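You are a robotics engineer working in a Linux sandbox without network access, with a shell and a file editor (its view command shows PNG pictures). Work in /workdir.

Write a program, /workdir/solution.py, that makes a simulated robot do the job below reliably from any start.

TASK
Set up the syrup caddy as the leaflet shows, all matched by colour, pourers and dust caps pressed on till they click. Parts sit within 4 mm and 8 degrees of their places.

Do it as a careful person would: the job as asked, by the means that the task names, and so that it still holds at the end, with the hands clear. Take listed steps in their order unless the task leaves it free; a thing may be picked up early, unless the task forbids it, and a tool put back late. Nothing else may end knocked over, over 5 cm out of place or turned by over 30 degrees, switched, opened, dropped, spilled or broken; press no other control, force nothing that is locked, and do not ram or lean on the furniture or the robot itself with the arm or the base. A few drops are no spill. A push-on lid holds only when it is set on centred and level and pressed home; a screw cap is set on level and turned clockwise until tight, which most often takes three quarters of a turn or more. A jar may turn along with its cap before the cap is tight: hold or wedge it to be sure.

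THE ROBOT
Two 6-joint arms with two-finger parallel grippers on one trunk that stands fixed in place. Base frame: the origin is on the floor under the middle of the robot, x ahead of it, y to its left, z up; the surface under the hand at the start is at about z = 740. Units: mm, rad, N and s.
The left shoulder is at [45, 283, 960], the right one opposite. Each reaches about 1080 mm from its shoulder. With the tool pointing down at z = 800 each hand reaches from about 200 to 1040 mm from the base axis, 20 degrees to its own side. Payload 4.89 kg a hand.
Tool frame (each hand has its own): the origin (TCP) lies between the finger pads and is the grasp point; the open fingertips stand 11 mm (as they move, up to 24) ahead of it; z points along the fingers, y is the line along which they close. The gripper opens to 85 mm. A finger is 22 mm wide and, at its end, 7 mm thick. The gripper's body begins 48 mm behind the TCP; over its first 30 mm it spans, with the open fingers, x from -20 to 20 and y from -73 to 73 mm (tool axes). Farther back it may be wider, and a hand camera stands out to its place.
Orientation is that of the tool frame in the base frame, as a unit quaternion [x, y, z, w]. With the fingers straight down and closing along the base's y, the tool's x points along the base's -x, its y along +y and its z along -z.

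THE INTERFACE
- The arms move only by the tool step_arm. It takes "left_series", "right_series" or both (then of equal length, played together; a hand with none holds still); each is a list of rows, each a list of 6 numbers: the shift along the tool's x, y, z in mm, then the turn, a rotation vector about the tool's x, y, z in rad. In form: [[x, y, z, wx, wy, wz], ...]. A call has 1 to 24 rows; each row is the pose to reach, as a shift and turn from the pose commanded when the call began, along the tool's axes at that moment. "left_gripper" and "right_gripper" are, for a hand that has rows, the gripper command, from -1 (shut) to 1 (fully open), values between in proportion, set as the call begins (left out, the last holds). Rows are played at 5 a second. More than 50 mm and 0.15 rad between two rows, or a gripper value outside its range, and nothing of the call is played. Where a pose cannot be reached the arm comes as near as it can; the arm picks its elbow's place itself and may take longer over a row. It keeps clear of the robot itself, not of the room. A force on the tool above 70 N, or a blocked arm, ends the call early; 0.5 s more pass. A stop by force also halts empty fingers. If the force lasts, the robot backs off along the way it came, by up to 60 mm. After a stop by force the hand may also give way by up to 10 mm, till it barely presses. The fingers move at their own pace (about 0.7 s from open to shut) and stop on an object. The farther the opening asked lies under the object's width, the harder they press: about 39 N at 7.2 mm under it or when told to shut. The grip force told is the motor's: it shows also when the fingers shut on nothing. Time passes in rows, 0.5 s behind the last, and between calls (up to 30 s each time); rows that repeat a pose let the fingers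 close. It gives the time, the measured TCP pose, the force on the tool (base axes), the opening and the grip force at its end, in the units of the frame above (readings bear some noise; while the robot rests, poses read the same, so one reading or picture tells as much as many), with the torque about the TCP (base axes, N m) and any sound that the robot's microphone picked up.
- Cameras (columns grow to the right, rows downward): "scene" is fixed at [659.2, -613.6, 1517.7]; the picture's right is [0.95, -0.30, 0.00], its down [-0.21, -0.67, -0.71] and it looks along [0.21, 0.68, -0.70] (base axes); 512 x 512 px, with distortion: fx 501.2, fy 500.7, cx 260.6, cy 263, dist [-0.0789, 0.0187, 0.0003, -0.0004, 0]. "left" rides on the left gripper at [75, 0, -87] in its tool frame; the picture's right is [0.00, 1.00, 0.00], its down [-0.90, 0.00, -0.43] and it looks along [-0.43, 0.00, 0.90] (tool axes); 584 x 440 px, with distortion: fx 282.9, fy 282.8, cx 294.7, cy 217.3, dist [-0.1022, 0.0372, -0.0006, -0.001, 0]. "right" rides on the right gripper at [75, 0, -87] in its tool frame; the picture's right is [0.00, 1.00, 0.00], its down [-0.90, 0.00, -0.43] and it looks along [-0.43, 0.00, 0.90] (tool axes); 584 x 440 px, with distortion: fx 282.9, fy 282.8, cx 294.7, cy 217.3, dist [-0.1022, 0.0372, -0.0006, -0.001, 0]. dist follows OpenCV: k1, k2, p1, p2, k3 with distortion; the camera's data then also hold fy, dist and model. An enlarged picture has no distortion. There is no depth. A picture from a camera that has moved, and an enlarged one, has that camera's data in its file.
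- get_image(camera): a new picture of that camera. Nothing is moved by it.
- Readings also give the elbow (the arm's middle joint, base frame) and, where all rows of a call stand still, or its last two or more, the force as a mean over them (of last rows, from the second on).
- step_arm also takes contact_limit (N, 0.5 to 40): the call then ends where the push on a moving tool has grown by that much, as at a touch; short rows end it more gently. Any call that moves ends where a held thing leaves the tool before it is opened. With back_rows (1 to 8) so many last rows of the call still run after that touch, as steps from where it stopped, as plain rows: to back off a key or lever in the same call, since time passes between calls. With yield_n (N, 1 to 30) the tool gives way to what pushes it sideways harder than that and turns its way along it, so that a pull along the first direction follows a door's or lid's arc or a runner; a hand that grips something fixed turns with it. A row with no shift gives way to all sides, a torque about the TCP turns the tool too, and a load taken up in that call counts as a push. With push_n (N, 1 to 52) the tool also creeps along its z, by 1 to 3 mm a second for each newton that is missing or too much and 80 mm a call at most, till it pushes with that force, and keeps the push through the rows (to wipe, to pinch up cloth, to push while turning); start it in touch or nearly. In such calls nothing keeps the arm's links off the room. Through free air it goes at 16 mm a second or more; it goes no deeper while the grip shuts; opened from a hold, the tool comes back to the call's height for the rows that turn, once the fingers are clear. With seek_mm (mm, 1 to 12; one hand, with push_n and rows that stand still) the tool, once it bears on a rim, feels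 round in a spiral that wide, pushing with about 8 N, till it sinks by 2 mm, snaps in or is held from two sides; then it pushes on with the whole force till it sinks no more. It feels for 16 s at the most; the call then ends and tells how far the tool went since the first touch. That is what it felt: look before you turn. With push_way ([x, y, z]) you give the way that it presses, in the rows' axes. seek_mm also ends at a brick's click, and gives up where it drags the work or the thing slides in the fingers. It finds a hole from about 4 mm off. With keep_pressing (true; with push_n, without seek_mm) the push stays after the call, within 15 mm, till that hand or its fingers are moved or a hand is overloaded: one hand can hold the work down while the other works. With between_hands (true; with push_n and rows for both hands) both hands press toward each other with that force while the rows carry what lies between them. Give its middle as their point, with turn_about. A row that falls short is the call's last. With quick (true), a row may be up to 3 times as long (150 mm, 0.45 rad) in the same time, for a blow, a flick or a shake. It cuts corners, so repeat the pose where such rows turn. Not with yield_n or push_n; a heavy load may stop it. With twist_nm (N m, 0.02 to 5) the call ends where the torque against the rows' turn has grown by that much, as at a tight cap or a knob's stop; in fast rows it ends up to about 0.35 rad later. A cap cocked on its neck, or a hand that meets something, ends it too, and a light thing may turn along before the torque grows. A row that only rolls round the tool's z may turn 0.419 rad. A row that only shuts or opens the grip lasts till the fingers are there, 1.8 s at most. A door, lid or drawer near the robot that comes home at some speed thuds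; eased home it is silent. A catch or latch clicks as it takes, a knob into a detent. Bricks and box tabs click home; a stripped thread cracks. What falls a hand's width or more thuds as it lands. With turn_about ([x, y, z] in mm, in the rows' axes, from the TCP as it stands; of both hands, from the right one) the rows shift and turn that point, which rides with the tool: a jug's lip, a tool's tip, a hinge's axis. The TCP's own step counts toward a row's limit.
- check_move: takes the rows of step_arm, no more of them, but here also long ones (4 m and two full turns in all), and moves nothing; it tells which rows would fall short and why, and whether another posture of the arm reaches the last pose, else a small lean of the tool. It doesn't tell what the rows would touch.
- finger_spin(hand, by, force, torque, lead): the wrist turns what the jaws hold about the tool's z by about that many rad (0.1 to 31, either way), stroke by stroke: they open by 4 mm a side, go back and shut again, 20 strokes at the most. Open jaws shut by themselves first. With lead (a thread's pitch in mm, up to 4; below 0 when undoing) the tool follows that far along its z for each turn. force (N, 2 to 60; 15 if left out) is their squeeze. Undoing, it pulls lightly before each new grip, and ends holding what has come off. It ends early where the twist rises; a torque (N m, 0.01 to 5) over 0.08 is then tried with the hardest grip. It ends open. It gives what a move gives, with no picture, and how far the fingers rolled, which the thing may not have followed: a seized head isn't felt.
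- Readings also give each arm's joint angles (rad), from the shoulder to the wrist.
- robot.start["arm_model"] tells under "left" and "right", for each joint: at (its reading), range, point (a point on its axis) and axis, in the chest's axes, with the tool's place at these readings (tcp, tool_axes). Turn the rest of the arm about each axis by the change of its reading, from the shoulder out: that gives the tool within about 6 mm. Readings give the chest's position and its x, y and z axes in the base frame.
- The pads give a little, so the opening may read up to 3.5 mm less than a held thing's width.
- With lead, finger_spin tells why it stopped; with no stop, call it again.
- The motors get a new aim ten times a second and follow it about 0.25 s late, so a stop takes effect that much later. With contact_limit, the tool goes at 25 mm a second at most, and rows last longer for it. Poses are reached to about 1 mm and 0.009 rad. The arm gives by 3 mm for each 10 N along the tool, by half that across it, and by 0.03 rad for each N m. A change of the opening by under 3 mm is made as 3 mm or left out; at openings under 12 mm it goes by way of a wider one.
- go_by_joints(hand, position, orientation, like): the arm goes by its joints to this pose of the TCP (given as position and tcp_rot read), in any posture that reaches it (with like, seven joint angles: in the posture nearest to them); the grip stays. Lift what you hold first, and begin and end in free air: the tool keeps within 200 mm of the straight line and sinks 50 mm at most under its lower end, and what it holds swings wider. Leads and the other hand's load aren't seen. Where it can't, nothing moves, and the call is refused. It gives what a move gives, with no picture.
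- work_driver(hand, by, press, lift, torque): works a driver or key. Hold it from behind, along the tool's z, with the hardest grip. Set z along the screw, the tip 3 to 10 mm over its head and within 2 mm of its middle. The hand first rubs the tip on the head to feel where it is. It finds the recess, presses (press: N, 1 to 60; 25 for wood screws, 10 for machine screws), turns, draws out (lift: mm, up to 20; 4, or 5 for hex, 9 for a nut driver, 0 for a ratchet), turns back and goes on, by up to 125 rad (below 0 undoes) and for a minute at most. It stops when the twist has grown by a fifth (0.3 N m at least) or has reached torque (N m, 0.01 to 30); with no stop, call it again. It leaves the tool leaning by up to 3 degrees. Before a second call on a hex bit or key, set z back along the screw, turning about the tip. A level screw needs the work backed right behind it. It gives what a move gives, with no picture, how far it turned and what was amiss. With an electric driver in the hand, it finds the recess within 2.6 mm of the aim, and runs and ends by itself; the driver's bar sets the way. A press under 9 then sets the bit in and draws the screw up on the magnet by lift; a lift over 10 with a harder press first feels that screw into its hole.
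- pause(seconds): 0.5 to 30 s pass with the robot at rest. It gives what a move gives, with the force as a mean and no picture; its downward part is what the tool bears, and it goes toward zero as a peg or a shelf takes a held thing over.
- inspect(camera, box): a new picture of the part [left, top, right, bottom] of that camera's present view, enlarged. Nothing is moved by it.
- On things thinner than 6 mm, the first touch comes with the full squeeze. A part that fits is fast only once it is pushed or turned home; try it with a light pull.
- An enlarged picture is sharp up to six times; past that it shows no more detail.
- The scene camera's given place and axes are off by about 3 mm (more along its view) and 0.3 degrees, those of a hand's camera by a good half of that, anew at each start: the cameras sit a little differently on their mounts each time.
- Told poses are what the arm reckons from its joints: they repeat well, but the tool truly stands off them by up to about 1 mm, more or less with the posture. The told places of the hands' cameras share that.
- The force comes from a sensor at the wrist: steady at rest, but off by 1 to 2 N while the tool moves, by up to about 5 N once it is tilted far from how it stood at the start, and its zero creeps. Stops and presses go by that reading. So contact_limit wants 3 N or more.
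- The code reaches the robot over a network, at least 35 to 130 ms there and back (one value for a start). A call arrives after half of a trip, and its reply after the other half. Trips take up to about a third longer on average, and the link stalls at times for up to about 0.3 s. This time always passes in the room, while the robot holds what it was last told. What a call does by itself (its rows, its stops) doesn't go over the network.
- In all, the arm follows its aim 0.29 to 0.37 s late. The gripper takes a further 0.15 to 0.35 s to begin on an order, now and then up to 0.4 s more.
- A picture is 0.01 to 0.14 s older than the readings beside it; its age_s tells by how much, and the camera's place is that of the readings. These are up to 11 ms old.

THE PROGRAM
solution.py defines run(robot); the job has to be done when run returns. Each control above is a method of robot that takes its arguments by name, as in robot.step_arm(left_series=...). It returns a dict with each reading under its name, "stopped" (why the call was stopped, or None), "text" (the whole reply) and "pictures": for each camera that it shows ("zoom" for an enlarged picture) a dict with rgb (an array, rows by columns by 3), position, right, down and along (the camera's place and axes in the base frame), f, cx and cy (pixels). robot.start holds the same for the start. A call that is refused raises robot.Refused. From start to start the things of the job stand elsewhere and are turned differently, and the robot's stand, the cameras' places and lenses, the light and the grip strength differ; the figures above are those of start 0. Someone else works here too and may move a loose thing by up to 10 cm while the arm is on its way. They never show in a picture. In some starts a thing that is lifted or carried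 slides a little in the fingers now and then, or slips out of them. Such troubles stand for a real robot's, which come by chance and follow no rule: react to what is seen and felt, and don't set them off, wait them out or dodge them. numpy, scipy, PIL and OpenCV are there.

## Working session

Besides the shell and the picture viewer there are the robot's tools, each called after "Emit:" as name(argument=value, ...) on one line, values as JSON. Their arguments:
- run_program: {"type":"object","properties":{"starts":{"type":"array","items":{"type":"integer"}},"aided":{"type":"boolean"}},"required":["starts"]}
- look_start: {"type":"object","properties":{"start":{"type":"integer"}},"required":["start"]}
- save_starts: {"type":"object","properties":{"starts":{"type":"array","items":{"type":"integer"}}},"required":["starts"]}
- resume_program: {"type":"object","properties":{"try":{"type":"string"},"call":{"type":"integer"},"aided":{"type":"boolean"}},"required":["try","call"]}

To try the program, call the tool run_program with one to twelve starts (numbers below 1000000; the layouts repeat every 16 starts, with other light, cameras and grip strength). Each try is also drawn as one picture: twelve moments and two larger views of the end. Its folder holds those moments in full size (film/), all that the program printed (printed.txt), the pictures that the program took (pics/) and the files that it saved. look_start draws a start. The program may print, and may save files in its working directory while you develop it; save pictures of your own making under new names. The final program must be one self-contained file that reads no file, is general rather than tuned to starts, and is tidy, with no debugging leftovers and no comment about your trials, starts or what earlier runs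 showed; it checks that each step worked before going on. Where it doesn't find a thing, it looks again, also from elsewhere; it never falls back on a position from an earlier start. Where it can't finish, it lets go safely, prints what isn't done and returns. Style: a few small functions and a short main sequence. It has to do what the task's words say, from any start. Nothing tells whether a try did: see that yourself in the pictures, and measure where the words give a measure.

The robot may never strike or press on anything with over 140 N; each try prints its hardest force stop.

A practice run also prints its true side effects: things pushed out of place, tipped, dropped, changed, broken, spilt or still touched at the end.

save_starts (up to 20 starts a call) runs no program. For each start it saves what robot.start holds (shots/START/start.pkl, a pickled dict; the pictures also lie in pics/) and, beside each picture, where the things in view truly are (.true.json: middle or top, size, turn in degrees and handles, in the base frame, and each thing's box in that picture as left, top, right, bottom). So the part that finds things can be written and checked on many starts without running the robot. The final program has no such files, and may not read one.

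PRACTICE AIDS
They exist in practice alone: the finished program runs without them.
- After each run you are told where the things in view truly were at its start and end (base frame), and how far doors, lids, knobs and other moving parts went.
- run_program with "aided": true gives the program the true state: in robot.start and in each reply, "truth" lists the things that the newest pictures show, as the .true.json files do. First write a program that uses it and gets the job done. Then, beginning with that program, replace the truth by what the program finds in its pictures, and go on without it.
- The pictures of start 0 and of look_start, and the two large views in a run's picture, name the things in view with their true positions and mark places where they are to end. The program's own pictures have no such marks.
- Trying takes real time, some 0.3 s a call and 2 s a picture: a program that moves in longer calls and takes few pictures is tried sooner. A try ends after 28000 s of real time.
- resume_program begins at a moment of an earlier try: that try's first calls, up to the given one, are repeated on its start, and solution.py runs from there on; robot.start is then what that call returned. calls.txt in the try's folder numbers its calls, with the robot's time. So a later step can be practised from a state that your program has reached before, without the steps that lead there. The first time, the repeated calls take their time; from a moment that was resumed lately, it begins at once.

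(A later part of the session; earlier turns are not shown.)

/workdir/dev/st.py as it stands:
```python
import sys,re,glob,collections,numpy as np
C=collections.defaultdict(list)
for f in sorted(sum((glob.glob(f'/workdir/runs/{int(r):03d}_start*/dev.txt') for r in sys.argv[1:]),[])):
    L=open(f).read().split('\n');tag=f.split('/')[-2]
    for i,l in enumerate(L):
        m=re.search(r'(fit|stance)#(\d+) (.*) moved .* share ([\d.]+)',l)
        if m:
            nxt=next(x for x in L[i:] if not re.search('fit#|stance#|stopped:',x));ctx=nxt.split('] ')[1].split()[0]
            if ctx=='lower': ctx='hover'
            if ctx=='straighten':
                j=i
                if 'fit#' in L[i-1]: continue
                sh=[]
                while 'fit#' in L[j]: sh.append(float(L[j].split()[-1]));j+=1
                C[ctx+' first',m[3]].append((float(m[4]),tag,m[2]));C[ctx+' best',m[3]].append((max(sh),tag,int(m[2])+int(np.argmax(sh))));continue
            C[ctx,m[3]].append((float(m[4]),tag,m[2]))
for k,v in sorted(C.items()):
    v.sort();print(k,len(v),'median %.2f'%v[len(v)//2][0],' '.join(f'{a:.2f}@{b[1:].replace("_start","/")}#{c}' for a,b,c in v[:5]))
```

```bash
cd /workdir; mkdir -p keep; cat src/*.py > keep/v1.py; python3 dev/st.py 19; grep -h "stopped:\|likeness\|TEXT\|FOLLOW\|doubt [0-9][0-9]" runs/019_start*/dev.txt | grep -v "heard: snap" | cut -c1-150; grep -h -B8 -A8 "isn't where" runs/019_start11/dev.txt | cut -c1-200;  grep -H "lower left [0-9][0-9]\|lower left [5-9]\|turn_in_well" runs/019_start*/dev.txt; grep -h " press " runs/019_start*/dev.txt | awk '{print $4,$5,$6}' | sort | uniq -c; grep -h plan_move runs/019_start*/dev.txt | sed 's/.*plan_move the//' | awk '{for(i=1;i<=NF;i++) if($i=="ease") print $(i+1), $0}' | sort -n | head -20
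```

```text
('PRINT', 'dust cap') 1 median 0.03 0.03@19/11#58
('advance', 'dust cap') 32 median 0.87 0.62@19/7#107 0.68@19/6#86 0.78@19/0#68 0.78@19/11#64 0.80@19/6#81
('advance', 'pourer') 32 median 0.64 0.54@19/7#97 0.55@19/10#52 0.55@19/6#37 0.55@19/6#71 0.56@19/2#75
('find', 'bottle') 32 median 0.83 0.76@19/2#2 0.77@19/10#3 0.78@19/10#2 0.79@19/8#1 0.80@19/0#3
('find', 'dust cap') 33 median 0.99 0.95@19/0#5 0.95@19/2#5 0.95@19/2#8 0.95@19/7#8 0.97@19/10#5
('find', 'pourer') 38 median 0.83 0.78@19/0#11 0.78@19/0#12 0.78@19/2#12 0.79@19/10#9 0.79@19/9#12
('hover', 'bottle') 34 median 0.98 0.74@19/7#49 0.82@19/6#30 0.90@19/0#24 0.90@19/7#19 0.92@19/2#29
('hover', 'dust cap') 32 median 0.89 0.77@19/0#75 0.78@19/7#104 0.78@19/7#119 0.84@19/2#92 0.85@19/0#57
('hover', 'pourer') 38 median 0.81 0.72@19/11#48 0.72@19/6#48 0.73@19/2#47 0.73@19/6#73 0.74@19/9#53
('measure_seat', 'bottle') 33 median 0.78 0.71@19/8#37 0.72@19/7#96 0.74@19/6#41 0.75@19/2#40 0.75@19/2#49
('measure_seat', 'pourer') 32 median 0.83 0.69@19/7#111 0.71@19/7#106 0.72@19/6#85 0.73@19/7#121 0.74@19/10#66
('read_label', 'bottle') 74 median 0.76 0.63@19/7#46 0.63@19/7#56 0.64@19/7#52 0.65@19/7#21 0.67@19/7#54
('straighten best', 'bottle') 34 median 0.92 0.68@19/7#31 0.78@19/6#31 0.84@19/7#50 0.85@19/7#51 0.86@19/11#21
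('straighten best', 'dust cap') 32 median 0.92 0.75@19/6#79 0.78@19/0#66 0.82@19/7#110 0.83@19/10#75 0.84@19/2#88
('straighten best', 'pourer') 39 median 0.78 0.70@19/2#53 0.70@19/7#71 0.70@19/9#54 0.71@19/8#51 0.72@19/10#46
('straighten first', 'bottle') 34 median 0.92 0.64@19/7#25 0.78@19/6#31 0.84@19/7#50 0.85@19/7#51 0.86@19/11#21
('straighten first', 'dust cap') 32 median 0.91 0.62@19/8#91 0.63@19/0#63 0.75@19/6#79 0.82@19/7#110 0.83@19/10#75
('straighten first', 'pourer') 39 median 0.78 0.70@19/2#53 0.70@19/7#71 0.70@19/9#54 0.71@19/8#51 0.72@19/10#46
[129 t=197]     step_arm stopped: stopped in row 9 (left hand): the force on the tool changed by as much as was asked; the commanded pose now lies on 
[207 t=332]     step_arm stopped: stopped in row 7 (right hand): the force on the tool changed by as much as was asked; the commanded pose now lies on
[338 t=594]     step_arm stopped: stopped in row 10 (left hand): the force on the tool changed by as much as was asked; the commanded pose now lies on
[363 t=640]     step_arm stopped: stopped in row 11 (left hand): the force on the tool changed by as much as was asked; the commanded pose now lies on
[389 t=691]     step_arm stopped: stopped in row 10 (right hand): the force on the tool changed by as much as was asked; the commanded pose now lies o
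[83 t=117] read_label -157.0 doubt 11.0 (0.0s)
[117 t=173] read_label -158.0 doubt 11.0 (0.0s)
[193 t=306]     step_arm stopped: stopped in row 7 (right hand): the force on the tool changed by as much as was asked; the commanded pose now lies on
[218 t=358]     step_arm stopped: stopped in row 7 (right hand): the force on the tool changed by as much as was asked; the commanded pose now lies on
[240 t=401]     step_arm stopped: stopped in row 4 (right hand): the force on the tool changed by as much as was asked; the commanded pose now lies on
[364 t=648]     step_arm stopped: stopped in row 10 (right hand): the force on the tool changed by as much as was asked; the commanded pose now lies o
[390 t=700]     step_arm stopped: stopped in row 10 (right hand): the force on the tool changed by as much as was asked; the commanded pose now lies o
[54 t=74] read_label -149.5 doubt 10.5 (0.0s)
[215 t=356]     step_arm stopped: stopped in row 7 (right hand): the force on the tool changed by as much as was asked; the commanded pose now lies on
[295 t=512]    likeness the blue bottle done True 0.44 [923.   96.8 808.9] lean 0.0 err [ 1.  -0.2 -0.1] yaw -104.0
[304 t=530]    likeness the blue bottle done True 0.44 [923.3  96.6 808.9] lean 0.0 err [ 1.3 -0.4 -0.1] yaw -104.0
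[321 t=567]     step_arm stopped: stopped in row 10 (left hand): the force on the tool changed by as much as was asked; the commanded pose now lies on
[331 t=583]    likeness the blue bottle done True 0.44 [923.3  96.5 808.9] lean 0.0 err [ 1.3 -0.5 -0.1] yaw -104.0
[346 t=616]     step_arm stopped: stopped in row 10 (left hand): the force on the tool changed by as much as was asked; the commanded pose now lies on
[356 t=633]    likeness the blue bottle done True 0.44 [923.3  96.9 808.9] lean 0.0 err [ 1.3 -0.1 -0.1] yaw -104.0
[381 t=680]    likeness the blue bottle done True 0.44 [923.4  97.  808.9] lean 0.0 err [ 1.4 -0.  -0.1] yaw -104.0
[396 t=711]     step_arm stopped: stopped in row 10 (left hand): the force on the tool changed by as much as was asked; the commanded pose now lies on
[406 t=727]    likeness the blue bottle done True 0.44 [923.2  96.5 808.9] lean 0.0 err [ 0.2 -0.5 -0.1] yaw -104.0
[233 t=380]     step_arm stopped: stopped in row 4 (right hand): the force on the tool changed by as much as was asked; the commanded pose now lies on
[255 t=418]     step_arm stopped: stopped in row 7 (left hand): the force on the tool changed by as much as was asked; the commanded pose now lies on 
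[281 t=472]     step_arm stopped: stopped in row 7 (right hand): the force on the tool changed by as much as was asked; the commanded pose now lies on
[330 t=560]     step_arm stopped: stopped in row 10 (left hand): the force on the tool changed by as much as was asked; the commanded pose now lies on
[356 t=611]     step_arm stopped: stopped in row 10 (left hand): the force on the tool changed by as much as was asked; the commanded pose now lies on
[380 t=658]     step_arm stopped: stopped in row 10 (left hand): the force on the tool changed by as much as was asked; the commanded pose now lies on
[144 t=216] read_label -150.0 doubt 11.0 (0.0s)
[164 t=248]     step_arm stopped: stopped in row 9 (left hand): the force on the tool changed by as much as was asked; the commanded pose now lies on 
[261 t=436]     step_arm stopped: stopped in row 7 (left hand): the force on the tool changed by as much as was asked; the commanded pose now lies on 
[338 t=585]     step_arm stopped: stopped in row 10 (left hand): the force on the tool changed by as much as was asked; the commanded pose now lies on
[363 t=632]     step_arm stopped: stopped in row 10 (left hand): the force on the tool changed by as much as was asked; the commanded pose now lies on
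[389 t=681]     step_arm stopped: stopped in row 11 (right hand): the force on the tool changed by as much as was asked; the commanded pose now lies o
[159 t=246]     step_arm stopped: stopped in row 5 (left hand): the force on the tool changed by as much as was asked; the commanded pose now lies on 
[215 t=341]     step_arm stopped: stopped in row 4 (right hand): the force on the tool changed by as much as was asked; the commanded pose now lies on
[222 t=350]     step_arm stopped: stopped in row 7 (right hand): the force on the tool changed by as much as was asked; the commanded pose now lies on
[247 t=397]     step_arm stopped: stopped in row 7 (right hand): the force on the tool changed by as much as was asked; the commanded pose now lies on
[291 t=485]     step_arm stopped: stopped in row 7 (left hand): the force on the tool changed by as much as was asked; the commanded pose now lies on 
[318 t=540]     step_arm stopped: stopped in row 7 (right hand): the force on the tool changed by as much as was asked; the commanded pose now lies on
[329 t=560]    likeness the blue bottle done True 0.43 [931.4  79.3 808.5] lean 0.0 err [-0.6  0.3 -0.5] yaw -88.0
[343 t=587]     step_arm stopped: stopped in row 10 (left hand): the force on the tool changed by as much as was asked; the commanded pose now lies on
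[353 t=603]    likeness the blue bottle done True 0.44 [931.6  79.6 808.5] lean 0.0 err [-0.4  0.6 -0.5] yaw -88.0
[378 t=649]    likeness the blue bottle done True 0.43 [931.6  79.2 808.5] lean 0.0 err [-0.4  0.2 -0.5] yaw -88.0
[393 t=679]     step_arm stopped: stopped in row 10 (right hand): the force on the tool changed by as much as was asked; the commanded pose now lies o
[403 t=695]    likeness the blue bottle done True 0.43 [931.7  79.2 808.5] lean 0.0 err [-0.3  0.2 -0.5] yaw -88.0
[419 t=732]     step_arm stopped: stopped in row 10 (left hand): the force on the tool changed by as much as was asked; the commanded pose now lies on
[430 t=751]    likeness the blue bottle done True 0.43 [931.6  79.4 808.5] lean 0.0 err [-0.4  0.4 -0.5] yaw -88.0
[83 t=123] read_label -150.5 doubt 10.5 (0.0s)
[147 t=234] read_label -150.0 doubt 11.0 (0.0s)
[218 t=375]     step_arm stopped: stopped in row 7 (right hand): the force on the tool changed by as much as was asked; the commanded pose now lies on
[321 t=594]     step_arm stopped: stopped in row 10 (left hand): the force on the tool changed by as much as was asked; the commanded pose now lies on
[346 t=642]     step_arm stopped: stopped in row 10 (right hand): the force on the tool changed by as much as was asked; the commanded pose now lies o
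[372 t=695]     step_arm stopped: stopped in row 10 (right hand): the force on the tool changed by as much as was asked; the commanded pose now lies o
[70 t=97]     step_arm stopped: stopped in row 5 (left hand): the force on the tool changed by as much as was asked; the commanded pose now lies on th
[107 t=149]     step_arm stopped: stopped in row 9 (left hand): the force on the tool changed by as much as was asked; the commanded pose now lies on 
[137 t=198]     step_arm stopped: stopped in row 9 (left hand): the force on the tool changed by as much as was asked; the commanded pose now lies on 
[193 t=296]     step_arm stopped: stopped in row 7 (right hand): the force on the tool changed by as much as was asked; the commanded pose now lies on
[219 t=349]     step_arm stopped: stopped in row 7 (right hand): the force on the tool changed by as much as was asked; the commanded pose now lies on
[242 t=396]     step_arm stopped: stopped in row 4 (right hand): the force on the tool changed by as much as was asked; the commanded pose now lies on
[263 t=433]     step_arm stopped: stopped in row 7 (left hand): the force on the tool changed by as much as was asked; the commanded pose now lies on 
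[289 t=486]     step_arm stopped: stopped in row 7 (right hand): the force on the tool changed by as much as was asked; the commanded pose now lies on
[324 t=548]    likeness the blue bottle done True 0.45 [866.3  95.2 809.2] lean 0.0 err [0.3 1.2 0.2] yaw -99.0
[339 t=577]     step_arm stopped: stopped in row 10 (left hand): the force on the tool changed by as much as was asked; the commanded pose now lies on
[349 t=594]    likeness the blue bottle done True 0.45 [866.2  95.2 809.2] lean 0.0 err [0.2 1.2 0.2] yaw -99.0
[365 t=630]     step_arm stopped: stopped in row 10 (left hand): the force on the tool changed by as much as was asked; the commanded pose now lies on
[376 t=649]    likeness the blue bottle done True 0.44 [866.1  95.1 809.2] lean 0.0 err [0.1 1.1 0.2] yaw -99.0
[392 t=685]     step_arm stopped: stopped in row 10 (left hand): the force on the tool changed by as much as was asked; the commanded pose now lies on
[287 t=501] press 2 {} z [912.9  97.9 894.2] (0.0s)
[290 t=505]    stance#56 pourer moved [-0.8 -0.6 -0.5] lean 0.0 share 0.61
[290 t=505] advance the blue pourer done True [922.4  96.  881.9] lean 0.0 err [ 0.4 -1.  -0.1] yaw -88.0 (1.3s)
[295 t=512]    likeness the blue bottle done True 0.44 [923.   96.8 808.9] lean 0.0 err [ 1.  -0.2 -0.1] yaw -104.0
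[295 t=512] survey  (0.7s)
[295 t=512] advance ---- the blue dust cap
[295 t=512] plan_move the blue dust cap to [922.2  96.2 881.9] ease 1.00 left [849.5 -90.7 773.7  18.   40. ] [915.   95.1 915.6   9.   40. ] (0.3s)
[299 t=522]    stance#58 dust cap moved [ 6.8 12.6 38.1] lean 180.0 share 0.03
[299 t=522] PRINT the blue dust cap: it isn't where it was seen
[299 t=522] free_hand 
[299 t=522] free_hand 
[304 t=530]    likeness the blue bottle done True 0.44 [923.3  96.6 808.9] lean 0.0 err [ 1.3 -0.4 -0.1] yaw -104.0
[305 t=530]    stance#60 dust cap moved [-1.9  0.3 -0. ] lean 0.0 share 0.99
[305 t=530] find the blue dust cap [796.5 -85.2 759. ] lean 0.0 err [-1.5 -0.2 -0. ] yaw -112.0 (0.2s)
[305 t=530] survey  (0.9s)
[305 t=530] advance ---- the purple dust cap
[305 t=530] plan_move the purple dust cap to [961.1 251.9 881.8] ease 1.00 left [ 866.2 -150.4  773.7    3.    40. ] [954.1 250.  915.5  15.   40. ] (0.3s)
runs/019_start0/dev.txt:[150 t=230] turn_in_well 
runs/019_start7/dev.txt:[159 t=246] lower left 23.3 (0.0s)
runs/019_start7/dev.txt:[188 t=290] turn_in_well 
runs/019_start7/dev.txt:[215 t=341] lower left 18.7 (0.0s)
runs/019_start9/dev.txt:[70 t=97] lower left 22.1 (0.0s)
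     64 2 {} z
     64 24 {} z
     23 34 {} z
-0.41  purple pourer to [962.1 252.8 851.8] ease -0.41 left [ 936.5 -208.1  786.9  -21.    52. ] [950.5 250.3 893.   12.   52. ] (0.3s)
-0.03  purple pourer to [919.2 239.2 851.9] ease -0.03 right [ 923.2 -257.2  787.1  -21.    52. ] [908.1 234.9 893.2  21.   52. ] (0.3s)
-0.00  purple pourer to [922.3 251.9 851.8] ease -0.00 left [ 918.2 -206.9  787.   -21.    52. ] [910.6 249.4 893.   12.   52. ] (0.3s)
0.08  purple pourer to [910.2 246.1 851.8] ease 0.08 left [ 905.  -218.8  787.1  -18.    52. ] [898.4 244.9 893.    6.   52. ] (0.3s)
0.09  purple pourer to [901.7 253.5 852. ] ease 0.09 right [ 917.8 -249.8  787.3  -30.    52. ] [890.6 249.2 893.2  21.   52. ] (0.2s)
0.20  purple pourer to [900.3 232.7 852. ] ease 0.20 right [ 944.2 -239.2  787.   -24.    52. ] [888.8 229.6 893.3  15.   52. ] (0.3s)
0.32  purple pourer to [879.2 249.7 852.1] ease 0.32 right [ 918.8 -193.2  787.   -21.    52. ] [867.5 247.2 893.4  12.   52. ] (0.3s)
0.39  red pourer to [943.3 176.4 851.7] ease 0.39 right [967.5 -94.4 781.4 -21.   52. ] [931.8 173.3 892.9  15.   52. ] (0.3s)
0.43  red bottle to [877.6 154.3 750. ] ease 0.43 left [1066.3  417.8  865.3   48.    52. ] [865.6 153.5 875.4   3.8  52. ] (0.2s)
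0.48  yellow bottle to [898.2  10.7 750. ] ease 0.48 left [836.8 382.1 866.7  18.   46. ] [892.1   3.4 876.5  50.   46. ] (0.2s)
0.60  blue dust cap to [833.6  94.  882. ] ease 0.60 left [835.9 -76.5 772.8  36.   46. ] [823.8  92.5 914.8   9.   46. ] (0.3s)
0.60  blue dust cap to [856.8  77.5 882.1] ease 0.60 right [ 822.8 -102.4  772.9  -12.    46. ] [847.1  79.1 914.9  -9.   46. ] (0.3s)
0.60  red pourer to [907.6 172.3 852. ] ease 0.60 left [916.1 -94.9 788.9  -3.   40. ] [900.8 171.3 895.2   9.   40. ] (0.3s)
0.71  yellow bottle to [937.4  -0.5 750. ] ease 0.71 left [721.6 443.9 864.7  27.   52. ] [927.3  -7.1 875.4  33.2  52. ] (0.2s)
0.80  blue dust cap to [842.1  98.8 882. ] ease 0.80 left [846.2 -69.9 773.7  33.   40. ] [835.   98.  915.7   6.   40. ] (0.3s)
0.80  purple dust cap to [899.4 232.1 882. ] ease 0.80 left [ 813.4 -157.9  774.7    9.    28. ] [897.7 231.7 916.7  12.   28. ] (0.3s)
0.80  red pourer to [855.3 171.2 852. ] ease 0.80 right [910.7 -81.  789.5 -42.   34. ] [851.2 170.5 895.8   9.   34. ] (0.3s)
0.80  red pourer to [871.8 168.9 851.9] ease 0.80 right [ 944.8 -129.8  782.6  -36.    46. ] [862.4 169.4 894.3  -3.   46. ] (0.3s)
0.80  red pourer to [875.4 172.7 851.7] ease 0.80 right [ 915.4 -103.   788.1  -12.    46. ] [866.  173.2 894.1  -3.   46. ] (0.3s)
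0.80  red pourer to [884.7 174.5 851.7] ease 0.80 right [ 946.5 -135.6  782.7  -24.    46. ] [875.3 174.  894.1   3.   46. ] (0.3s)
```

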